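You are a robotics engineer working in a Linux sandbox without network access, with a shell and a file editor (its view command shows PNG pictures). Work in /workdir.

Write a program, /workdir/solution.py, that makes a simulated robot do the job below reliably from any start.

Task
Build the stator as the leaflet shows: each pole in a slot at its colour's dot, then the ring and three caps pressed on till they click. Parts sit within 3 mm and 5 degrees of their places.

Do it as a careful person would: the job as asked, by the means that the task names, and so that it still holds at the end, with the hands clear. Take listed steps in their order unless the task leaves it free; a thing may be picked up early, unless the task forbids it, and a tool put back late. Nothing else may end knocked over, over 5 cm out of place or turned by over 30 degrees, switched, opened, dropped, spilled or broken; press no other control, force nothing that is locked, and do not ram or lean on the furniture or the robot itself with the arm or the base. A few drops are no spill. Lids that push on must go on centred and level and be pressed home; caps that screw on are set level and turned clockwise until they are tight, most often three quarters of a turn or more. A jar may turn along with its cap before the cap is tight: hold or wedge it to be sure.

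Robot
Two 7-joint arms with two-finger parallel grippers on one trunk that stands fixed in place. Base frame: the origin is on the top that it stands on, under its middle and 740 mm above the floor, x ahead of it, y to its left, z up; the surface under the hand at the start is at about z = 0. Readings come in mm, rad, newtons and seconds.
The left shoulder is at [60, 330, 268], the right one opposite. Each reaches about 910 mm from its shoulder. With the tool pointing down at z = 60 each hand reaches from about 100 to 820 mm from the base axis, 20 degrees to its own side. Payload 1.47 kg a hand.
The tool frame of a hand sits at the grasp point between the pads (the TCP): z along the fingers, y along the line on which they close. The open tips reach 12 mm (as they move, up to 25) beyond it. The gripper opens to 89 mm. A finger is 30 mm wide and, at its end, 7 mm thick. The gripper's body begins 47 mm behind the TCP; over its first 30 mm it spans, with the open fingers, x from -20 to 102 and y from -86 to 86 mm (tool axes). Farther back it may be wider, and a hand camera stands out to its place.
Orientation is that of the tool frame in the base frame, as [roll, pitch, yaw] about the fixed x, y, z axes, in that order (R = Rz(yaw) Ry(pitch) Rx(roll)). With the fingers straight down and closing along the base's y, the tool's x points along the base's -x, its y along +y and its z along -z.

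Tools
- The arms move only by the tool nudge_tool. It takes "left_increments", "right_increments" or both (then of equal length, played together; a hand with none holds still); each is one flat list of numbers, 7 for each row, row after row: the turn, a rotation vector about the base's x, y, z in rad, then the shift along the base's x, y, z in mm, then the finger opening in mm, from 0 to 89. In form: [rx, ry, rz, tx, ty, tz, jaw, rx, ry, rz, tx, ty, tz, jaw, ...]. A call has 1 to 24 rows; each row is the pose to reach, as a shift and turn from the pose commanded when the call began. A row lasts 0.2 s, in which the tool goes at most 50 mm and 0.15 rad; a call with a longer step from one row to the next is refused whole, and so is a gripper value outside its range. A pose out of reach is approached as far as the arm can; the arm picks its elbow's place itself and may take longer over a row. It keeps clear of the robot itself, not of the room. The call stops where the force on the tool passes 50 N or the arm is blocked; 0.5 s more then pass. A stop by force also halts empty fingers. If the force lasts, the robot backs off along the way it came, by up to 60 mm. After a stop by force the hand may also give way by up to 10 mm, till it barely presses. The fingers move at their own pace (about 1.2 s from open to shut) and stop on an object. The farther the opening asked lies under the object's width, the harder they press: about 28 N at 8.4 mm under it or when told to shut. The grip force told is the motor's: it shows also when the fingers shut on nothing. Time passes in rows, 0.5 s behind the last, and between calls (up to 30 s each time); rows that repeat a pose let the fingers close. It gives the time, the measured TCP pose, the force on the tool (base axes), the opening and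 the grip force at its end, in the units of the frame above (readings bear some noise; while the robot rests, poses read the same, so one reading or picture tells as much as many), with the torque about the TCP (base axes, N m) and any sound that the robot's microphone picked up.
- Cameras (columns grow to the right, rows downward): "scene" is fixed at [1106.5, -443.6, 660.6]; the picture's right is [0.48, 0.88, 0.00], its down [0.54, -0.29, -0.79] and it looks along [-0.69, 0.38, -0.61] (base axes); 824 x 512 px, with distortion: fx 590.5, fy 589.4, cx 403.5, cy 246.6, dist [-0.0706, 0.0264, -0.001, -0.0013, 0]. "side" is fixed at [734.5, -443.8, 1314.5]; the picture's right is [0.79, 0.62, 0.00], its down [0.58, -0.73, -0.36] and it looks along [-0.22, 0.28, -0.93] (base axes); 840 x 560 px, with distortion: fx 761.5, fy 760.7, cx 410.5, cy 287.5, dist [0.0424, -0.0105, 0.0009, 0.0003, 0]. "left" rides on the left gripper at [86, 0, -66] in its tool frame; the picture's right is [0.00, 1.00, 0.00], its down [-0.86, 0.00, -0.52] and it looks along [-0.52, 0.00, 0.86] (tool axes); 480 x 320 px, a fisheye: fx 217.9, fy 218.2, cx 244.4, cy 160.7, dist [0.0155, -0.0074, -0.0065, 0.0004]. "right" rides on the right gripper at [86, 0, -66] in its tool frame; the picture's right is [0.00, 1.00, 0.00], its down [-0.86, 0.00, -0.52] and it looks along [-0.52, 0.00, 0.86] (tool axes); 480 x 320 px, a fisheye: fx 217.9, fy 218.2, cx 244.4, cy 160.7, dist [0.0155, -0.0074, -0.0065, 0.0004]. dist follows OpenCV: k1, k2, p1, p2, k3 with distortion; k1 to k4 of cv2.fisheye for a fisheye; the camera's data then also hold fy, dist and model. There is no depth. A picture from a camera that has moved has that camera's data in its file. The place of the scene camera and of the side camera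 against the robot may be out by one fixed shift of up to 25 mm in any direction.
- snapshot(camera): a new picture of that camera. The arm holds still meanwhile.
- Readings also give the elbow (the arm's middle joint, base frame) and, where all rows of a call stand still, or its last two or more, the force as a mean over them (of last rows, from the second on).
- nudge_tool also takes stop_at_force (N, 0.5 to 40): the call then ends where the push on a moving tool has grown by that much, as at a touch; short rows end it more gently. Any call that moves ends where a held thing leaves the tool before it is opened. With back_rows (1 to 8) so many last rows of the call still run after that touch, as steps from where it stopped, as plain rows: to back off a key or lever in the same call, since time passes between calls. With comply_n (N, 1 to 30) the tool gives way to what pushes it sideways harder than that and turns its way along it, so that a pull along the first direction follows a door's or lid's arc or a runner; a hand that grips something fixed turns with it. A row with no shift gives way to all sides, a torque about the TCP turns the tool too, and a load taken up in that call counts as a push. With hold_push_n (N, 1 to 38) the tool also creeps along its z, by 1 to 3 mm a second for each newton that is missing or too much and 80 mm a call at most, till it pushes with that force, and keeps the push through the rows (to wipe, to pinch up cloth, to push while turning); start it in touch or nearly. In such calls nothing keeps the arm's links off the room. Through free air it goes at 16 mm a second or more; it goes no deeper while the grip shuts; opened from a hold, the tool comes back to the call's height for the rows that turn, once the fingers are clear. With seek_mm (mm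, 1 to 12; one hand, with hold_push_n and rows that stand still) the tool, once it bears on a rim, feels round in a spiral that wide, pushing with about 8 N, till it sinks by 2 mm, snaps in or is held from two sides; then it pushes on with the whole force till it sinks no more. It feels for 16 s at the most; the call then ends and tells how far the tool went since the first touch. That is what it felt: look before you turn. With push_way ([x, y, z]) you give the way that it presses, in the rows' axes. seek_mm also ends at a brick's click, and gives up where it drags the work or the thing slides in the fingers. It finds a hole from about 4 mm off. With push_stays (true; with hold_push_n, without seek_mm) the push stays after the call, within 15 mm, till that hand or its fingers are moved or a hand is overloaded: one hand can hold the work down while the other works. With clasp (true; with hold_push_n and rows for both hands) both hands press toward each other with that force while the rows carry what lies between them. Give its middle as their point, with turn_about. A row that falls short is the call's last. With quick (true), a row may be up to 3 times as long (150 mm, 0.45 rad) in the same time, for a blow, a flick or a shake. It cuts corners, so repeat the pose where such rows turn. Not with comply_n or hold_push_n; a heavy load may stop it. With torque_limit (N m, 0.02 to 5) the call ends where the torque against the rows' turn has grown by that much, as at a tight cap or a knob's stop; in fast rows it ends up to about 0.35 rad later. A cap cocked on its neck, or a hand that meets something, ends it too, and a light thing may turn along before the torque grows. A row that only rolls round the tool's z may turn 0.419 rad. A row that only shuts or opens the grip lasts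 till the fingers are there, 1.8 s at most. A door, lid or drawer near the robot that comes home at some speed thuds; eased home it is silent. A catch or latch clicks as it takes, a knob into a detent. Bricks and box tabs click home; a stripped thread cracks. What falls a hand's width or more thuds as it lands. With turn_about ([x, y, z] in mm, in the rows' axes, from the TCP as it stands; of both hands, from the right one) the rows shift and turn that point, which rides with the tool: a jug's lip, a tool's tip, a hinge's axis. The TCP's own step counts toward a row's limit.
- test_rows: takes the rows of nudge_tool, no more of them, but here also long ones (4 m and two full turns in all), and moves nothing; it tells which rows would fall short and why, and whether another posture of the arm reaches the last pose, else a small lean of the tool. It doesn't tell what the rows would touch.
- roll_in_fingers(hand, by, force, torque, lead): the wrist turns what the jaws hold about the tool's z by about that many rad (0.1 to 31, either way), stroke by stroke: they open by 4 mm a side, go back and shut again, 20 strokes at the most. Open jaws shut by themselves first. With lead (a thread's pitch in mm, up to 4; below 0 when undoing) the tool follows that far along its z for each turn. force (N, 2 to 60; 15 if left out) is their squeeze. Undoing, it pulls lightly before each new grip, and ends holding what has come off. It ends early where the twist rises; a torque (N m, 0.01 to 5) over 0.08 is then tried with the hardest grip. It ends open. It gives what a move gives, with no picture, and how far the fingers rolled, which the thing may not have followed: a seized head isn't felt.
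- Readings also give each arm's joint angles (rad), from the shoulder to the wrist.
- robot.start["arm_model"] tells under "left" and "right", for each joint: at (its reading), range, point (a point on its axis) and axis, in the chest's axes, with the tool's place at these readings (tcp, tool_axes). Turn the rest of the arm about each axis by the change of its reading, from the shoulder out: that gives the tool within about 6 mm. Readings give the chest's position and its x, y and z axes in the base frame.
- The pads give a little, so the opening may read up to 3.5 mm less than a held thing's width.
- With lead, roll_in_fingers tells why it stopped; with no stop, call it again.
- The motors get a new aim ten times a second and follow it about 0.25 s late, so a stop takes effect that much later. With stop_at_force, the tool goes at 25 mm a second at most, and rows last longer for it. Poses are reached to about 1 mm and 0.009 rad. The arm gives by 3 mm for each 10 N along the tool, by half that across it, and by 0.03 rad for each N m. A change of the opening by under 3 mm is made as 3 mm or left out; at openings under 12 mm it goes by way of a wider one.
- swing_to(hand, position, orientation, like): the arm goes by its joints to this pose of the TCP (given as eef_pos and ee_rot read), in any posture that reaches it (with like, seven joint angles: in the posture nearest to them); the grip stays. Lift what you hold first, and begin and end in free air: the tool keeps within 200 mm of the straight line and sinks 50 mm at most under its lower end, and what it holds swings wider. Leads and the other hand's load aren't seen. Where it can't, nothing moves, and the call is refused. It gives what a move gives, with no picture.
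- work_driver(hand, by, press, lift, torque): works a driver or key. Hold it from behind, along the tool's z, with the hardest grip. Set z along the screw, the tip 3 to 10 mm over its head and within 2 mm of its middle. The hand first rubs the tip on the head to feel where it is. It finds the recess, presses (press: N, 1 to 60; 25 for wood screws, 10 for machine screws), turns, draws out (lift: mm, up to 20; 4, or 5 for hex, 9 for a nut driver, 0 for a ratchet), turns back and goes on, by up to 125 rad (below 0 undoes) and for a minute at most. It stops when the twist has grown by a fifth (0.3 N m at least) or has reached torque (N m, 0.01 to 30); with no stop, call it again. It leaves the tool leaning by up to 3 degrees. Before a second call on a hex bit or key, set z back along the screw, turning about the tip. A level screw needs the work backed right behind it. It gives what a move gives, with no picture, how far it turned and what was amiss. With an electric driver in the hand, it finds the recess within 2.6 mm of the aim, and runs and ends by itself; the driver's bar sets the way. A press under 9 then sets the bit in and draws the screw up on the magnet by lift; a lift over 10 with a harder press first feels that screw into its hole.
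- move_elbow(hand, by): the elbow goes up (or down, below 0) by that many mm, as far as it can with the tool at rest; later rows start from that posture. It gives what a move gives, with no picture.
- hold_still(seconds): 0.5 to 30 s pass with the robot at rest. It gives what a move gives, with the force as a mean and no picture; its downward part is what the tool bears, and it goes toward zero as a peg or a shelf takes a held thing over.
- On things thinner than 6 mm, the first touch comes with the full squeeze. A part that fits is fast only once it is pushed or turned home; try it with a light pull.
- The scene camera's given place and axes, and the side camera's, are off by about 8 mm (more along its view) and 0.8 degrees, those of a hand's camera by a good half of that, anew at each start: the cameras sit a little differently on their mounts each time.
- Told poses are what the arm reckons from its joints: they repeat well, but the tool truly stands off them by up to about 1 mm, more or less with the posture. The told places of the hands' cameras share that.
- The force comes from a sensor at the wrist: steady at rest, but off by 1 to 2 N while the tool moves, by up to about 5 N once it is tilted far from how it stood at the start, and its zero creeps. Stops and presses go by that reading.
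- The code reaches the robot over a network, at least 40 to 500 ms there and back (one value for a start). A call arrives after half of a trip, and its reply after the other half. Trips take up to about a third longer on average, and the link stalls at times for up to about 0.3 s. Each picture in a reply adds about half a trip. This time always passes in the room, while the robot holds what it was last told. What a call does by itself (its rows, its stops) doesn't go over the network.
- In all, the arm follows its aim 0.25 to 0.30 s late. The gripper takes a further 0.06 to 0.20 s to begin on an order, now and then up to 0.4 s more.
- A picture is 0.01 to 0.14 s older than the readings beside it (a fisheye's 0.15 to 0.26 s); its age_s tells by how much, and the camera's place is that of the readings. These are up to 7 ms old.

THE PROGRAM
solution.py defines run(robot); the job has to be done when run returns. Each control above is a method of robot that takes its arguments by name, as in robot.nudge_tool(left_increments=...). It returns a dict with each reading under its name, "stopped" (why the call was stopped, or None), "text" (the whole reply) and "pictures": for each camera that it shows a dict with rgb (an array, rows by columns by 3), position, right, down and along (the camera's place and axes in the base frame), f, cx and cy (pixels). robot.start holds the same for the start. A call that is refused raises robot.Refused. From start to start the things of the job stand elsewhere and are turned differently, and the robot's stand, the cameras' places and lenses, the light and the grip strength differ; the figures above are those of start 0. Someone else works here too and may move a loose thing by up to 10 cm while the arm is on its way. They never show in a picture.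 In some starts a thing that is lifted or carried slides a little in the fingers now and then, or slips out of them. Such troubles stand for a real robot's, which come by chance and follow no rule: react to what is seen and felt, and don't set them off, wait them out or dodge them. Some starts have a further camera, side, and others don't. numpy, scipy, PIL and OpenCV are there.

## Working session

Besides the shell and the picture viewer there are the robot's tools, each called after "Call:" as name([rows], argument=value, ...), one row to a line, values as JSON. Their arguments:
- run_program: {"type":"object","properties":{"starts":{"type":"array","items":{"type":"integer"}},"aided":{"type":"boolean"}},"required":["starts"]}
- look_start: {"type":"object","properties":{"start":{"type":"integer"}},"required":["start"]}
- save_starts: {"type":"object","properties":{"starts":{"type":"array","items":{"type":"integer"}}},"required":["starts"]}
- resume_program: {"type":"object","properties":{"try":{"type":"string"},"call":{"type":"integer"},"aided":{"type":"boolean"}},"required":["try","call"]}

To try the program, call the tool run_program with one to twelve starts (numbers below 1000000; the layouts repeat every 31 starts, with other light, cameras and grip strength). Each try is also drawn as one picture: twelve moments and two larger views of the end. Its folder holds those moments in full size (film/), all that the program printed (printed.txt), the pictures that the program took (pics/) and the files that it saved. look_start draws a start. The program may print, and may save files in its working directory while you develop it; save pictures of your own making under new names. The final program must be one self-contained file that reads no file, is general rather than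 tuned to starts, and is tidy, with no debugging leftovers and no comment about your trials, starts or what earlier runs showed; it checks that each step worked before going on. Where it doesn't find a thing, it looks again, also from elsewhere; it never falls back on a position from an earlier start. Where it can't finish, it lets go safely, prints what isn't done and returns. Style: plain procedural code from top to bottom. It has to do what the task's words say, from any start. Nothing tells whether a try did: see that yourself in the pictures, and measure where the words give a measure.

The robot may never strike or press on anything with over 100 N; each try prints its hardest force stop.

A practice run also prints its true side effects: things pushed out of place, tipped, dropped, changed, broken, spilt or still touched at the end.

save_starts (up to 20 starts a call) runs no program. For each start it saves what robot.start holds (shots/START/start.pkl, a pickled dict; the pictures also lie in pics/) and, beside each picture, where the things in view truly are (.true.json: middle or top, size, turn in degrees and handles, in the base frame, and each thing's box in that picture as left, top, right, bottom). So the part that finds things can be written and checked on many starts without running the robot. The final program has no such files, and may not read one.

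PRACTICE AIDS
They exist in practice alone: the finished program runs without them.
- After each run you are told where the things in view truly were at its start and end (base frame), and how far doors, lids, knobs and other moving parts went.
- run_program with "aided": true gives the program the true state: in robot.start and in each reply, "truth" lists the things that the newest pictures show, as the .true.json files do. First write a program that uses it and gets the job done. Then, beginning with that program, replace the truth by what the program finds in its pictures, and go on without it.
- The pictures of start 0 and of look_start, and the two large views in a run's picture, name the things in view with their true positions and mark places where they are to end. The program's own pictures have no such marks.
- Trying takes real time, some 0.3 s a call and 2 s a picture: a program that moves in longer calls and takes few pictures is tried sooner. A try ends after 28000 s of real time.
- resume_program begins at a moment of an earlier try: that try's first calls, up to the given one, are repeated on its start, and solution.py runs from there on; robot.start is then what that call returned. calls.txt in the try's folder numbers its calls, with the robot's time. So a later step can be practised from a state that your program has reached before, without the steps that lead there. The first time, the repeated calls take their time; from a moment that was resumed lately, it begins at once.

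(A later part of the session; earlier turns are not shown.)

```bash
cd /workdir && cat src/70_carrier.py; cat src/60_vision.py
```

```text
# ---------------------------------------------------------------- the carrier

def carrier_candidates(cams):
    """Places that look like the carrier's round plate on the mat, the likeliest first."""
    radius = np.hypot(*np.mgrid[-20:21, -20:21]) * CELL
    total = np.zeros(GRID.shape[:2])
    for cam in cams:
        mat = mat_mask(cam.rgb)
        mat, other = np.moveaxis(look_up(cam, np.float32(np.dstack([mat, cam.valid & ~mat])), GRID + PLATE_TOP * UP), -1, 0)
        score = sum(cv2.filter2D(layer, -1, np.float32(area / area.sum()))
                    for layer, area in ((other, radius < 68), (mat, abs(radius - 90) < 9)))
        total += np.maximum(score - 1.5, 0)
    total[near_robot(GRID, 130)] = 0
    places = []
    while total.max() > 0 and len(places) < 4:
        places.append(GRID.reshape(-1, 3)[np.argmax(total)])
        total[norm(GRID - places[-1]) < 100] = 0
    return places


def find_dots(cam, near, reach=190.0):
    """Middles and colours of the whole dots that show on the level of the carrier's plate."""
    step = 0.5 if reach < 150 else 0.8
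    offsets = np.arange(-reach, reach, step)
    level = np.stack(np.meshgrid(near[0] + offsets, near[1] + offsets, [PLATE_TOP], indexing="ij"), -1)[:, :, 0]
    image = look_up(cam, cv2.GaussianBlur(np.float32(cam.rgb), (0, 0), 0.6), level)
    dots, half = [], int(7.5 / step)
    for colour, mask in colour_masks(image).items():
        _, _, stats, middles = cv2.connectedComponentsWithStats(cv2.morphologyEx(np.uint8(mask), cv2.MORPH_OPEN, disc(2)))
        for (column, row), size in zip(np.int32(np.round(middles[1:])), stats[1:, 4] * step ** 2):
            window = np.s_[max(row - half, 0):row + half + 1, max(column - half, 0):column + half + 1]
            if not 30 < size < 110 or image[window].shape[:2] != (2 * half + 1,) * 2:
                continue
            patch, points = image[window], level[window]
            off = norm(points - level[row, column])
            # How much of each pixel is dot: its tint, measured against the grey round the dot.
            grey, inner = np.median(patch[abs(off - 6.2) < 0.5], 0), np.median(patch[off < 2.5], 0)
            tint = inner - grey * (inner @ grey) / (grey @ grey + 1e-6)
            share = np.clip(patch @ tint / (tint @ tint + 1e-6) * 2 - 0.5, 0, 1) * (off < 7)
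            middle = np.tensordot(share, points, 2) / (share.sum() + 1e-6)
            spread = np.linalg.eigvalsh(np.cov(points[..., :2].reshape(-1, 2).T, aweights=share.ravel() + 1e-9))
            pixel = norm(middle - cam.origin) ** 2 / (cam.origin[2] - PLATE_TOP) / cam.focal[0]
            if abs(2 * np.sqrt(spread) - DOT_RADIUS).max() < 0.3 + 0.25 * pixel and np.ptp(2 * np.sqrt(spread)) < 0.15 + 0.25 * pixel:
                dots.append((middle, colour))
    return dots


def slot_angles(yaw):
    return yaw + np.arange(9) * 2 * np.pi / 9


def dots_on_circle(dots):
    """The carrier's middle and a turn that explain the most dots, with the (slot, dot) pairs explained."""
    middles = np.array([middle for middle, _ in dots])
    best = (None, None, [])
    for a in middles:
        for b in middles:
            chord = norm(b - a)
            if 30 < chord < 125:
                centre = (a + b) / 2 + np.cross(UP, b - a) / chord * np.sqrt(DOT_CIRCLE ** 2 - chord ** 2 / 4)
                misses = norm(middles[:, None] - centre - DOT_CIRCLE * heading(slot_angles(azimuth(a - centre))))
                pairs = [(np.argmin(miss), dot) for miss, dot in zip(misses, dots) if miss.min() < 5]
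                if len(pairs) > len(best[2]):
                    best = (centre, azimuth(a - centre), pairs)
    return best


def sight_carrier(cam, reach):
    """The slots whose dots show in the picture and the dots' pixels; notes the carrier's rough pose."""
    dots = find_dots(cam, S.centre, reach)
    centre, yaw, pairs = dots_on_circle(dots) if len(dots) > 1 else (None, None, [])
    if len(pairs) < 3:
        # Two dots will do where they lie as expected.
        centre, yaw = at_height(S.centre, PLATE_TOP), S.yaw
        pairs = [(slot, dot) for slot, angle in enumerate(slot_angles(yaw)) for dot in dots
                 if norm(centre + DOT_CIRCLE * heading(angle) - dot[0]) < 4]
        if len(pairs) < 2 or not S.calibrated:
            return None
    slots = np.array([slot for slot, _ in pairs])
    colours = np.array([COLOURS.index(colour) for _, (_, colour) in pairs])
    # The numbering that goes with the colours seen so far and turns the carrier least.
    unlike = S.dot_colours < S.dot_colours.max(1, keepdims=True)
    first = np.argmin([unlike[(slots - k) % 9, colours].sum() + abs(wrap(angle - S.yaw)) / 10
                       for k, angle in enumerate(slot_angles(yaw))])
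    S.centre, S.yaw, slots = at_height(centre, 0), wrap(slot_angles(yaw)[first]), (slots - first) % 9
    S.dot_colours[slots, colours] += 1
    return slots, project(cam, np.array([middle for _, (middle, _) in pairs]))


def dot_misses(cam, sighting, pose):
    slots, pixels = sighting
    return (project(cam, at_height(pose, PLATE_TOP) + DOT_CIRCLE * heading(slot_angles(pose[2])[slots])) - pixels).ravel() / 0.3


def locate_carrier(cam):
    """Measures the carrier's place and turn from its dots; tells whether they showed."""
    sighting = sight_carrier(cam, 100) or sight_carrier(cam, 220)
    if sighting:
        pose = least_squares(lambda x: dot_misses(cam, sighting, x), [*S.centre[:2], S.yaw], loss="soft_l1").x
        S.centre, S.yaw = at_height(pose, 0), pose[2]
    return bool(sighting)


# How far the tool stands past the spot towards its camera's side, and its tilt; the best views come first.
VIEWS, SIDE_VIEWS = ((0, 0), (60, 0), (-90, 0.7), (130, 0), (220, 0)), ((50, 0), (20, 0), (100, 0))


def viewpoint(hands, spot, height, sides):
    """A hand and a posture for looking down at the spot, from one of the sides if any are given."""
    options = []
    for hand in hands:
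        for yaw in sides or np.radians(np.arange(0, 360, 40)) + S.random.random():
            for rank, (offset, tilt) in enumerate(SIDE_VIEWS if sides else VIEWS):
                q, cost = station(hand, at_height(spot + offset * heading(yaw), height), pointing_down(yaw, tilt), 89)
                options.append((cost + 5 * rank + 2 * S.random.random() + 5 * (hand not in S.calibrated), hand, q))
                if np.isfinite(cost):
                    break
    cost, hand, q = min(options, key=lambda option: option[0])
    if not np.isfinite(cost):
        raise Setback("no hand gets a view of the place")
    return hand, q


def look_at(spot, hands=HANDS, height=HOVER, sides=()):
    hand, q = viewpoint(hands, spot, height, sides)
    if S.jaw[hand] < 60:
        set_jaw(hand, 70)
    travel(hand, q)
    return take_picture(hand)


def calibrate(hand):
    """Finds how the hand's camera sits on its mount, from the dots as seen while the hand rolls and shifts."""
    cams = [look_at(S.centre, [hand], 190)]
    home, (p, R) = joints(hand), S.aim[hand]
    for shift in ((45, 0, 0), (-25, 40, -45), (-25, -40, 0)):
        q = postures(hand, p + shift, R)
        if len(q) and norm(q - home).min() < 0.6 and is_clear(hand, q[np.argmin(norm(q - home))]):
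            move(hand, p + shift)
            cams.append(take_picture(hand))
    move(hand, p)
    for q7 in np.sign(home[6]) * np.array([2.4, 0.8, -0.8, -2.4]):
        q = np.r_[joints(hand)[:6], q7]
        if is_clear(hand, steps_between(joints(hand), q)):
            swing(hand, q)
            cams.append(take_picture(hand))
    views = [(cam, sighting) for cam in cams for sighting in [sight_carrier(cam, 140)] if sighting]
    if len(views) < 4:
        raise Setback("the carrier's dots do not show")

    def misses(x):
        return np.concatenate([dot_misses(remounted(cam, x[:6]), sighting, x[6:]) for cam, sighting in views]
                              + [x[:6] / (5, 5, 5, 0.01, 0.01, 0.01)])

    result = least_squares(misses, np.r_[np.zeros(6), S.centre[:2], S.yaw], loss="soft_l1")
    if np.percentile(abs(result.fun), 80) > 2:
        raise Setback("the views of the carrier do not agree")
    S.mount[hand], S.centre, S.yaw = result.x[:6], at_height(result.x[6:], 0), result.x[8]
    return [remounted(cam, result.x[:6]) for cam, _ in views]


def key_scores(cam):
    """For each slot, how much the side of the shaft that faces it looks like the brass key."""
    brass = np.float32(colour_masks(cv2.GaussianBlur(np.float32(cam.rgb), (0, 0), 0.6))["yellow"])
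    points = np.array([(r, side, z) for r in (9.5, 11) for side in (-1.5, 0, 1.5) for z in (52, 57, 62)])
    return look_up(cam, brass, S.centre + points @ np.swapaxes(rot_z(slot_angles(S.yaw)), 1, 2)).mean(1)
# ---------------------------------------------------------------- seeing

def lens_mask(cam):
    """Pixels inside the lens's picture circle."""
    lit = cv2.findNonZero(cv2.morphologyEx(np.uint8(cam.rgb.max(2) > 12), cv2.MORPH_OPEN, disc(1)))
    return cv2.erode(cv2.fillConvexPoly(np.zeros(cam.rgb.shape[:2], np.uint8), cv2.convexHull(lit), 1), disc(2)) > 0


def covered_by(cam, bodies):
    """Pixels that small convex bodies, given by their corners, cover."""
    mask = np.zeros(cam.rgb.shape[:2], np.uint8)
    for corners in bodies:
        pixels = project(cam, corners)
        if (pixels[:, 0] > -1000).any():
            cv2.fillConvexPoly(mask, cv2.convexHull(np.int32(np.round(pixels[pixels[:, 0] > -1000]))), 1)
    return mask > 0


def silhouettes(cam, things):
    """Pixels that upright cylinders (x, y, radius, top, bottom) cover."""
    return covered_by(cam, [np.vstack([np.c_[circle(radius, 16, x, y), np.full(16, z)] for z in ends])
                            for x, y, radius, *ends in things])


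def finger_mask(cam, p, R, opening):
    """Pixels that the fingers of a tool at p, R cover."""
    half, tip = opening / 2, tip_reach(opening)
    blocks = ((16, 0, 9, 42, -1), (16, 2, 15, 50, 10), (13, 3, 26, 75, 36), (13, 10, 60, 95, 60))
    return covered_by(cam, [p + np.array([(a, side * (half + b), tip - c) for a in (-x, x) for b in (inner, outer)
                                          for c in (back, front)]) @ R.T
                            for x, inner, outer, back, front in blocks for side in (-1, 1)])


def balls_mask(cam, balls, margin=0):
    return covered_by(cam, [ball[:3] + circle(ball[3] + margin, 10) @ axes_towards(cam, ball[:3])[:2] for ball in balls])


def stand_mask(cam):
    """Pixels that the mast and the feet of the arms cover."""
    feet = [(x, y, radius, *ends) for x, y, _ in SHOULDER.values() for radius, *ends in ((66, 10, 0), (46, 60, 10))]
    plate = MAST_PLATE[0] + MAST_PLATE[1] * np.stack(np.meshgrid(*[(-1, 1)] * 3), -1).reshape(-1, 3)
    return (silhouettes(cam, feet + [(0, 0, 53, 36, 0), (0, 0, 35, 90, 0), (*MAST_BALLS[0, :2], 42, 115, 85)])
            | covered_by(cam, [plate]) | balls_mask(cam, MAST_BALLS[MAST_BALLS[:, 2] < cam.origin[2] - 50]))


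def leaflet_mask(cam):
    """Pixels that the leaflet covers."""
    along, up = np.meshgrid(np.linspace(-1, 1, 13) * (LEAFLET_HALF_WIDTH + 3), np.linspace(-3, LEAFLET_HEIGHT / LEAFLET_SLOPE[2], 7))
    board = S.leaflet[0] + (up[..., None] * LEAFLET_SLOPE + along[..., None] * (0, 1, 0)) @ S.leaflet[1].T
    return covered_by(cam, [board[i:i + 2, k:k + 2].reshape(4, 3) for i in range(6) for k in range(12)])


def take_picture(name):
    """A new picture; `valid` marks the pixels that show the room rather than the robot."""
    if not S.settled:
        rest()
    cam = camera_of(listen(S.robot.snapshot(camera=name))["pictures"][name])
    cam.name, cam.valid = name, lens_mask(cam)
    if name in HANDS:
        cam = remounted(cam, S.mount[name])
        cam.valid &= ~(finger_mask(cam, *tool_pose(name), width(name)) | balls_mask(cam, balls_now(other_hand(name))))
    else:
        cam.valid &= ~balls_mask(cam, np.vstack([balls_now(hand) for hand in HANDS]), 15)
    cam.valid &= ~stand_mask(cam)
    return cam


def colour_masks(rgb):
    """Pixels that look like each of the three colours of the poles and dots."""
    r, g, b = np.moveaxis(np.log(np.maximum(rgb, 0) + np.float32(8)), -1, 0)
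    return {"red": (r - g > 0.38) & (r - b > 0.3) & (g - b < 0.5 * (r - g)),
            "yellow": (g - b > 0.42) & (r - g > -0.1) & (r - g < 0.2 + 0.3 * (g - b)),
            "blue": (b - r > 0.33) & (b - g > 0.15)}


def axes_towards(cam, point):
    along = (point - cam.origin) / norm(point - cam.origin)
    right = np.cross(cam.axes[1], along)
    return np.array([right / norm(right), np.cross(along, right / norm(right)), along])


def close_up(cam, point, radius):
    """An undistorted cut-out of the picture round the point, as a camera of its own."""
    distance, axes = norm(point - cam.origin), axes_towards(cam, point)
    focal = max(cam.focal[0], 24 * distance / radius)
    half = int(focal * radius / distance) + 2
    u, v = np.meshgrid(*[np.arange(-half, half + 1) / focal] * 2)
    points = cam.origin + np.stack([u, v, np.ones_like(u)], -1) @ axes
    layers = look_up(cam, np.float32(np.dstack([cam.rgb, cam.valid])), points)
    return SimpleNamespace(origin=cam.origin, axes=axes, focal=focal, half=half, pixel=distance / focal,
                           rgb=cv2.GaussianBlur(layers[..., :3], (0, 0), 0.5), valid=layers[..., 3] > 0.99)


def draw(view, shape, p, R, zoom=1):
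    """An image of face numbers, 0 where the part is not, enlarged by `zoom`."""
    eye = (view.origin - p) @ R
    seen = (shape.corners - eye) @ R.T @ view.axes.T
    pixels = np.int32(16 * ((seen[:, :2] / seen[:, 2:] * view.focal + view.half + 0.5) * zoom - 0.5))
    facing = ((eye - shape.corners[shape.cuts[:-1]]) * shape.normals).sum(1) > 0
    nearness = -abs(np.clip(eye[shape.stack_axis], *shape.spans.T) - eye[shape.stack_axis])
    image = np.zeros(((2 * view.half + 1) * zoom,) * 2, np.uint8)
    for k in np.argsort(nearness, kind="stable"):
        if facing[k]:
            cv2.fillConvexPoly(image, pixels[shape.cuts[k]:shape.cuts[k + 1]], int(k) + 1, shift=4)
    return image


def fill_in(image, known):
    """The image where it is known, smoothly carried on over the rest."""
    weight = np.float32(known)[..., None]
    total = sum(share * cv2.GaussianBlur(np.dstack([image * weight, weight]), (0, 0), sigma)
                for sigma, share in ((1.5, 1), (4, 1e-2), (15, 1e-4)))
    return total[..., :3] / (total[..., 3:] + 1e-12)


def refine_pose(view, kind, shape, p, R, freedom, unknown=None, rounds=6):
    """Moves the part till its drawing, each face in a colour of its own, fits the picture.

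    The rows of `freedom` are the shifts and turns (six numbers) by which the pose may be off.
    `unknown` marks the pixels that need not be background; without it, these are the part's own.
    """
    zoom, size = 3, view.rgb.shape[1::-1]
    x, count = np.zeros(len(freedom)), len(shape.materials)
    steps = 0.5 * view.pixel / (norm(freedom[:, :3]) + 0.7 * shape.radius * norm(freedom[:, 3:]))
    colours = np.zeros((count, 3), np.float32)

    def pose(x):
        return p + x @ freedom[:, :3], rot(x @ freedom[:, 3:]) @ R

    def paint(faces):
        fine = np.take(np.c_[colours, np.float32(np.arange(count) > 0)], faces, 0)
        coarse = cv2.resize(fine, size, interpolation=cv2.INTER_AREA)
        return cv2.GaussianBlur(coarse[..., :3] + (1 - coarse[..., 3:]) * behind, (0, 0), 0.85)

    for turn in range(rounds + 1):
        faces = draw(view, shape, *pose(x), zoom)
        part = faces[1::zoom, 1::zoom] > 0
        if turn == 0 or unknown is None:
            behind = fill_in(view.rgb, view.valid & ~(cv2.dilate(np.uint8(part), disc(2)) > 0 if unknown is None else unknown))
        areas = np.bincount(faces.ravel(), minlength=count)
        for again in range(2):
            left = view.rgb - paint(faces) if turn or again else view.rgb
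            left = cv2.resize(left, faces.shape[::-1], interpolation=cv2.INTER_NEAREST).reshape(-1, 3)
            colours[1:] += (np.array([np.bincount(faces.ravel(), c, count) for c in left.T]) / np.maximum(areas, 1)).T[1:]
        miss = (view.rgb - paint(faces)) * view.valid[..., None]
        scale = 10 + 0.2 * view.rgb.mean()
        weight = 1 / (1 + (norm(miss) / scale) ** 2)
        if turn < rounds:
            slopes = np.array([paint(draw(view, shape, *pose(x + d), zoom)) - paint(draw(view, shape, *pose(x - d), zoom))
                               for d in np.diag(steps)]) * view.valid[..., None] / (2 * steps[:, None, None, None])
            weighted = (slopes * weight[..., None]).reshape(len(x), -1) / (2 * scale) ** 2
            change = np.linalg.solve(weighted @ slopes.reshape(len(x), -1).T + np.eye(len(x)), weighted @ miss.ravel() - x)
            x += np.clip(1.5 * change, -3 * steps, 3 * steps)

    # Small marks tell apart the poses that look alike: the ring's arrow, a cap's bore.
    marks = [np.clip(norm(np.log((abs(colours[k]) + 10) / (abs(colours[ground]) + 10))) / 0.25 - 1, -1, 1)
             for k, ground in shape.marks if areas[k] > 2 * zoom ** 2]
    counted = (part if unknown is None else part | unknown) & view.valid
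    materials = shape.materials[faces[1::zoom, 1::zoom]]
    scores = np.take_along_axis(material_scores(view, kind), materials[..., None], 2)
    main = (materials == shape.materials[1]) & view.valid
    p, R = pose(x)
    return SimpleNamespace(kind=kind, p=p, R=R, marked=np.mean(marks) if marks else 0.0,
                           misfit=(1 - weight)[counted].sum() * (view.pixel / shape.radius) ** 2 / 2,
                           likeness=scores[part].sum() / max(part.sum(), 1), coloured=scores[main].sum() / max(main.sum(), 1))


def material_scores(view, kind):
    """For each material, how strongly each pixel speaks for it against the mat."""
    mat, masks = mat_mask(view.rgb), colour_masks(view.rgb)
    light = view.rgb.mean(2) / (np.median(view.rgb[mat].mean(1)) if mat.any() else 70)
    own = masks.get(kind, np.zeros_like(mat))
    pale = (light > 1.0) & ~(masks["red"] | masks["yellow"] | masks["blue"])
    scores = {"plastic": np.select([own, mat], [1.5, -1.5], 0.0), "steel": np.select([own, mat], [-0.7, -0.3], 1.0),
              "coil": np.select([own, mat], [-0.3, -0.7], 1.0), "black": np.select([mat, light < 1], [-1.0, 1.0], 0.2),
              "brass": np.select([masks["yellow"], mat], [3.0, -1.0], 0.5),
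              "white": np.select([mat, pale], [-0.7, 3.0 if kind == "ring" else 1.5], 0.3),
              "hole": np.select([mat, pale], [0.0, 0.0], 1.0)}
    return np.float32(np.dstack([scores[name] for name in MATERIALS]) * view.valid[..., None])


def turn_between(kind, a, b):
    """The angle between two sets of axes of a part; a cap's turn about its own axis does not count."""
    return np.arccos(np.clip(a[:, 2] @ b[:, 2], -1, 1)) if kind == "cap" else norm(rotvec(a @ b.T))


def doubt(fit):
    return fit.misfit - 0.1 * fit.marked - 0.2 * fit.likeness - 0.02 * fit.R[2, 2]


MAT_ROUND = {**dict.fromkeys(SHAPES, 0.45), "cap": 0.75}  # the least share of mat round a part that lies in the open
ON_THE_LEVEL = np.array([(8, 0, 0, 0, 0, 0), (0, 8, 0, 0, 0, 0), (0, 0, 0, 0, 0, 0.3)])


def mat_round(cam, mat, valid, kind, p):
    """The share of mat in what shows round a part at p."""
    points = p + circle(SHAPES[kind].radius + 10, 24)[None] @ axes_towards(cam, p)[:2]
    on_mat, seen = look_up(cam, np.float32(np.dstack([mat & valid, valid])), points).sum((0, 1))
    return on_mat / max(seen, 1)


def find_pins(view, p, R, reach):
    """How far off their places the pins show on the end that a pole turns to the camera; None if it has none."""
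    across = np.arange(-reach, reach + 0.1, 0.25)
    shifts = np.stack(np.meshgrid(across[abs(across) <= 1.5], across), -1).reshape(-1, 1, 2)
    greyness, z = 0, 17.8 * np.sign((view.origin - p) @ R[:, 2])
    for pin in PINS:
        points = np.insert(pin + shifts + np.vstack([circle(0.6, 4), circle(3.4, 12)]), 2, z, -1)
        seen = (p + points @ R.T - view.origin) @ view.axes.T
        colours = np.log(cv2.remap(view.rgb, np.float32(seen[..., :2] / seen[..., 2:] * view.focal + view.half), None, cv2.INTER_LINEAR) + 10)
        middle, ground = colours[:, :4].mean(1), np.median(colours[:, 4:], 1)
        tint = np.median(ground, 0) - np.median(ground, 0).mean()
        greyness += (ground - middle) @ tint / (tint @ tint + 1e-6) / len(PINS)
    if greyness.max() > 0.085:
        return np.average(shifts[:, 0], 0, np.maximum(greyness - 0.7 * greyness.max(), 0))
    return None


def wrong_end(view, p, R):
    """Whether the end that a pole turns to the camera is not the one that its pose says; only its top has two pins."""
    eye = (view.origin - p) @ R
    return abs(eye[2]) - 17 > 0.25 * norm(eye) and (find_pins(view, p, R, 1.5) is None) == (eye[2] > 0)


def match_part(cam, kind, spot, like=None, slack=18.0):
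    """Tries the part near the spot in all the ways it can rest, or in those close to the axes `like`; gives the best fit."""
    shape = SHAPES[kind]
    cam = SimpleNamespace(**{**vars(cam), "valid": cam.valid & ~leaflet_mask(cam)})
    view = close_up(cam, at_height(spot, 0.6 * shape.radius), shape.radius + slack)
    scores, margin = material_scores(view, kind), int(slack / view.pixel)
    guesses = []
    for rest, down in enumerate(shape.rests):
        for yaw in np.radians(np.arange(0, 1 if shape is CAP and down[2] else 360, 10)):
            p, R = resting(shape, down, spot, yaw)
            if like is not None and turn_between(kind, R, like) > 0.3:
                continue
            materials = shape.materials[draw(view, shape, p, R, 3)[1::3, 1::3]][margin:-margin, margin:-margin]
            fit = sum(cv2.matchTemplate(scores[..., m], np.float32(materials == m), cv2.TM_CCORR)
                      for m in set(shape.materials[1:]))
            _, best, _, (u, v) = cv2.minMaxLoc(fit)
            ray = p - view.origin + view.pixel * ((u - margin) * view.axes[0] + (v - margin) * view.axes[1])
            guesses.append((best, rest, yaw, view.origin + ray * (p[2] - view.origin[2]) / ray[2], R))
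    guesses.sort(key=lambda guess: -guess[0])
    chosen = []
    for guess in guesses:
        if guess[0] > 0.8 * guesses[0][0] and all(guess[1] != c[1] or abs(wrap(guess[2] - c[2])) > 0.45 for c in chosen):
            chosen.append(guess)
    if not chosen:
        return None
    view = close_up(cam, chosen[0][3], shape.radius + 5)
    covered = np.any([draw(view, shape, p, R) for *_, p, R in chosen[:7]], 0)
    unknown = cv2.dilate(np.uint8((cv2.dilate(np.uint8(covered), disc(2)) > 0) & ~mat_mask(view.rgb)), disc(1)) > 0
    fits = [refine_pose(view, kind, shape, p, R, ON_THE_LEVEL, unknown) for *_, p, R in chosen[:7]]
    best = min(fits, key=doubt)
    if shape is POLE and (like is None or like[2, 2] > 0.7) and wrong_end(view, best.p, best.R):
        best = refine_pose(view, kind, shape, best.p, best.R * (1, -1, -1), ON_THE_LEVEL, unknown)
    alike = best.likeness > 0.48 and best.coloured > 0.5 and best.misfit < 0.75
    return best if alike and mat_round(cam, mat_mask(cam.rgb), cam.valid, kind, best.p) > 0.6 * MAT_ROUND[kind] else None


def on_workplace(p):
    """Whether the point lies on the mat round the carrier, and not in a bin or on another bench."""
    return (PLATE[0] + 6 < norm((p - S.centre)[:2]) < WORKPLACE and not near_robot(p, 60)
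            and on_grid(S.to_mat, p) < 40 and on_grid(S.to_bins, p) > 10)


def spot_parts(cam):
    """Kinds and rough places of the patches on the mat that have the colour and the size of a part."""
    rgb = cv2.GaussianBlur(np.float32(cam.rgb), (0, 0), 0.6)
    mat, masks = mat_mask(cam.rgb), colour_masks(rgb)
    light = rgb.mean(2) / fill_in(rgb, mat).mean(2).clip(10)
    tinted = masks["red"] | masks["yellow"] | masks["blue"]
    masks.update(yellow=masks["yellow"] & (light > 0.85), ring=~mat & (light < 0.9), cap=~mat & ~tinted & (light > 1.15))
    valid = cam.valid & ~leaflet_mask(cam)
    rim = cv2.erode(np.uint8(cam.valid), disc(3), borderValue=0) == 0
    spots = []
    for kind, mask in masks.items():
        height, smallest, largest = {"cap": (11, 7, 23), "ring": (12, 36, 72)}.get(kind, (24, 11, 52))
        mask = cv2.morphologyEx(np.uint8(mask & valid), cv2.MORPH_CLOSE, disc(1 if kind == "cap" else 2))
        _, labels, stats, middles = cv2.connectedComponentsWithStats(mask)
        for label in 1 + np.flatnonzero(stats[1:, 4] > 6):
            p = on_level(cam, middles[label], height)
            distance = norm(p - cam.origin)
            size, length = np.array([np.sqrt(stats[label, 4]), stats[label, 2:4].max()]) * distance / cam.focal[0]
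            if not smallest < size < largest or length > 1.7 * largest or cam.origin[2] < 0.25 * distance:
                continue
            if not on_workplace(p) or on_leaflet(cam, p):
                continue
            share = mat_round(cam, mat, valid, kind, p) / MAT_ROUND[kind]
            crowded = any(norm(np.cross(spot.p - p, axes_towards(cam, p)[2])) < 30 for spot in spots)
            if share > 0.6 and (kind in COLOURS or not crowded):
                plain = share > 1 and not rim[labels == label].any() and norm((p - S.centre)[:2]) > PLATE[0] + distance / 30
                spots.append(SimpleNamespace(kind=kind, p=p, distance=distance, plain=plain))
    return spots
```

```bash
cd /workdir && ls runs/036_start1013/pics | grep png | tail -32 | tr '\n' ' '; echo; cat runs/036_start1013/pics/$(ls runs/036_start1013/pics | grep json | tail -1); echo; cat dev/trace.py; tail -230 runs/036_start1013/calls.txt | head -90 | tr '\n' ';'
```

```text
716_left.png 720_left.png 728_left.png 731_left.png 738_left.png 741_left.png 745_left.png 753_left.png 756_left.png 759_left.png 762_left.png 765_left.png 769_left.png 771_left.png 780_left.png 782_left.png 787_left.png 800_left.png 804_left.png 806_left.png 814_left.png 817_left.png 834_left.png 838_left.png 840_left.png 848_left.png 850_left.png 867_right.png 873_left.png 875_left.png 884_left.png 886_left.png 
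{"position": [491.9, 255.7, 177.5], "right": [-0.4097, -0.9123, -0.0038], "down": [-0.7814, 0.3488, 0.5173], "along": [-0.4707, 0.2149, -0.8558], "f": 217.9, "cx": 244.4, "cy": 160.7, "fy": 218.2, "dist": [0.0155, -0.0074, -0.0065, 0.0004], "model": "fisheye", "age_s": 0.227}


# ---- development tracing
import pickle, time, zlib
np.set_printoptions(precision=1, suppress=True, linewidth=200)
LOG, OUT, CALLS = [], [], []
class Spy:
    def __init__(s, r): s.r, s.n, s.start, s.Refused = r, 0, r.start, r.Refused
    def __getattr__(s, name):
        def call(**k):
            s.n += 1
            try: r = getattr(s.r, name)(**k)
            except s.r.Refused as e:
                s.n -= 1; say('REFUSED', name, e, np.round(k.get('like', 0), 2).tolist(), {h: joints(h).round(2).tolist() for h in HANDS}); raise
            if name == 'snapshot':
                pic = dict(r['pictures'][k['camera']]); pic['rgb'] = cv2.imencode('.png', pic['rgb'])[1]
                LOG.append(dict(n=s.n, cam=k['camera'], pic=pic, truth=r.get('truth'), mount=dict(S.mount), st={a: b for a, b in S.reply.items() if a not in ('pictures', 'truth')}))
                S.truth = r.get('truth') or []
            else:
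                extra = [l for l in r['text'].split('\n') if l and not l.startswith(('left_', 'right_', 'chest', 'clock', 'right joints', 'left joints', 'stopped', 'stops so'))]
                h = k.get('hand') or ('left' if 'left_increments' in k else 'right')
                CALLS.append((s.n, name, k, S.aim.copy(), {a: b for a, b in r.items() if a not in ('pictures', 'truth', 'text')}))
                if extra or k.get('hold_push_n', 0) > 2 or r['stopped'] and 'as much as' not in r['stopped']:
                    say('   .', name[:5], {a: b for a, b in k.items() if a in ('stop_at_force', 'hold_push_n', 'seek_mm')}, np.array(r[h + '_eef_pos']), r[h + '_contact_force'], r[h + '_width'], r['clock'], (r['stopped'] or '')[14:].split(':', 1)[-1][:25], [x.replace('tool went since the first touch', '') for x in extra])
            return r
        return call
def say(*a): OUT.append(f'{S.robot.n:4d} ' + ' '.join(map(str, a)))
def print(*a): say('PRINT', *a)
def short(t): return f"{t['name'][:4]}{[round(x) for x in t['centre']]}y{t['yaw']:.0f}t{t['tilt']}"
def nearest(p, word=''):
    ts = [t for t in getattr(S, 'truth', []) if word in t['name']]
    return short(min(ts, key=lambda t: norm(np.array(t['centre'][:2]) - p[:2]))) if ts else ''
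def traced(name, after=None, before=None):
    f = globals()[name]
    def g(*a, **k):
        if before: say(name, before(*a, **k))
        r = f(*a, **k)
        if after: say(name, '->', after(r, *a, **k))
        return r
    globals()[name] = g
traced('match_part', lambda r, cam, kind, spot, **k: (f'{kind} {r.p} y{np.degrees(azimuth(r.R[:, 0])):.1f} up{r.R[2, 2]:.1f} mis{r.misfit:.2f} mk{r.marked:.1f} li{r.likeness:.2f}' if r else f'{kind} NONE at {spot}') + ' ' + nearest(spot))
traced('locate_carrier', lambda r, cam: f'{r} {S.centre[:2].round(2).tolist()} {np.degrees(S.yaw):.2f} ' + nearest(S.centre, 'carrier'))
traced('calibrate', lambda r, hand: f'{hand} {len(r)} {S.mount[hand][:3]} {S.mount[hand][3:] * 1000} {S.centre} {np.degrees(S.yaw):.1f} ' + nearest(S.centre, 'carrier'))
traced('survey', lambda r: f'key {S.key} {np.degrees(slot_angles(S.yaw)[S.key]):.0f} colours {np.argmax(S.dot_colours, 1)} {S.dot_colours.max(1).min()} leaflet {S.leaflet[0]} loose {[(s.kind[:2], int(s.trust)) for s in S.loose]}')
traced('plan_fitting') if 0 else None
traced('pick_up', lambda r, grip, part: f'held {S.held[grip.hand].p} w{S.held[grip.hand].width} clock {S.reply["clock"]}', lambda grip, part: f'{grip.hand} cost {grip.cost:.1f} index {getattr(grip, "index", None)} tilt {np.degrees(np.arcsin((part.R @ grip.hold.R.T)[2, 0])):.0f}>{np.degrees(getattr(grip, "tilt", 0)):.0f} {grip.hold.p}')
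traced('set_down', None, lambda hand, t: f'{hand} {t.spot} cost {t.cost:.1f}')
traced('find_stray', lambda r, cams, kind: f'{kind} {r[0]} votes {r[1]:.2f} views {len(cams)} ' + nearest(r[0], {'ring': 'ring', 'cap': 'cap'}.get(kind, kind)))
traced('plan_pinch', lambda r, kind, p: f'{r.hand} cost {r.cost:.1f} {r.p} open {r.opening}')
traced('press', lambda r, hand, force, **k: f'clicks {S.clicks}', lambda hand, force, **k: f'{force} {k} from {tool_pose(hand)[0]}') if 0 else None
traced('set_jaw', lambda r, h, o: f'{o} {width(h)} {tool_pose(h)[0]} {S.reply[h + "_contact_force"]}') if globals().get('JAW') else None
traced('finish_fallen_pole', lambda r, kind, index: str(r) + nearest(seat(kind, index)[0], kind), lambda kind, index: index)
traced('search_table', None, lambda kind: kind)
traced('install', lambda r, kind, places: f'==== {kind} {r} clock {S.reply["clock"]} cpu {time.process_time():.0f}')
traced('ring_on_shaft', lambda r, cam: f'{np.degrees(wrap(azimuth(r.R[:, 0]) - seat("ring", 0)[1])):.1f} mis{r.misfit:.2f} {r.p} ' + nearest(S.centre, 'ring'))
STATES = {}
_install = install
def install(kind, places):
    STATES[S.robot.n] = pickle.dumps(({a: b for a, b in vars(S).items() if a not in ('robot', 'reply')}, kind, places))
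    return _install(kind, places)
_run = run
def run(robot):
    import builtins, traceback
    t0 = time.process_time()
    try: _run(Spy(robot))
    except Exception: OUT.append(traceback.format_exc())
    finally:
        pickle.dump(STATES, open('states.pkl', 'wb')); pickle.dump(LOG, open('log.pkl', 'wb')); pickle.dump(CALLS, open('calls.pkl', 'wb')); open('trace.txt', 'w').write('\n'.join(OUT) + '\n')
        builtins.print(f'calls {S.robot.n} pics {len(LOG)} cpu {time.process_time() - t0:.0f}', sum('PRINT' in l for l in OUT), 'prints;', OUT[-1][-100:])
605 1072.0 s nudge_tool;606 1074.3 s swing_to;607 1076.5 s swing_to;608 1078.0 s swing_to;609 1079.7 s swing_to;610 1080.8 s hold_still;611 1081.0 s snapshot;612 1086.7 s nudge_tool;613 1088.6 s swing_to;614 1089.8 s hold_still;615 1090.0 s snapshot;616 1092.2 s nudge_tool;617 1092.4 s snapshot;618 1094.5 s nudge_tool;619 1095.8 s nudge_tool;620 1097.7 s nudge_tool;621 1099.6 s nudge_tool;622 1101.8 s nudge_tool;623 1103.5 s swing_to;624 1105.1 s swing_to;625 1106.6 s swing_to;626 1107.9 s swing_to;627 1109.1 s hold_still;628 1109.3 s snapshot;629 1113.0 s nudge_tool;630 1113.2 s snapshot;631 1114.7 s nudge_tool;632 1116.4 s nudge_tool;633 1134.7 s nudge_tool;634 1137.8 s nudge_tool;635 1139.1 s nudge_tool;636 1140.9 s nudge_tool;637 1142.2 s nudge_tool;638 1143.9 s nudge_tool;639 1145.4 s nudge_tool;640 1147.7 s nudge_tool;641 1149.0 s nudge_tool;642 1150.7 s nudge_tool;643 1152.8 s nudge_tool;644 1154.4 s swing_to;645 1155.6 s hold_still;646 1155.8 s snapshot;647 1158.7 s swing_to;648 1159.9 s hold_still;649 1160.2 s snapshot;650 1166.5 s swing_to;651 1167.7 s hold_still;652 1167.9 s snapshot;653 1171.0 s swing_to;654 1172.2 s hold_still;655 1172.4 s snapshot;656 1175.0 s nudge_tool;657 1176.7 s swing_to;658 1179.8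 s nudge_tool;659 1180.0 s snapshot;660 1181.9 s nudge_tool;661 1184.3 s nudge_tool;662 1185.7 s nudge_tool;663 1187.6 s nudge_tool;664 1189.3 s nudge_tool;665 1190.8 s swing_to;666 1192.0 s hold_still;667 1192.2 s snapshot;668 1195.1 s swing_to;669 1196.3 s hold_still;670 1196.5 s snapshot;671 1199.1 s swing_to;672 1201.1 s swing_to;673 1203.2 s swing_to;674 1205.2 s swing_to;675 1206.4 s hold_still;676 1206.6 s snapshot;677 1209.4 s swing_to;678 1210.6 s hold_still;679 1210.8 s snapshot;680 1213.1 s nudge_tool;681 1215.4 s swing_to;682 1218.5 s nudge_tool;683 1218.7 s snapshot;684 1220.4 s nudge_tool;685 1222.7 s nudge_tool;686 1224.1 s nudge_tool;687 1226.0 s nudge_tool;688 1227.7 s nudge_tool;689 1229.7 s swing_to;690 1230.9 s hold_still;691 1231.2 s snapshot;692 1235.0 s swing_to;693 1236.2 s hold_still;694 1236.4 s snapshot;
```

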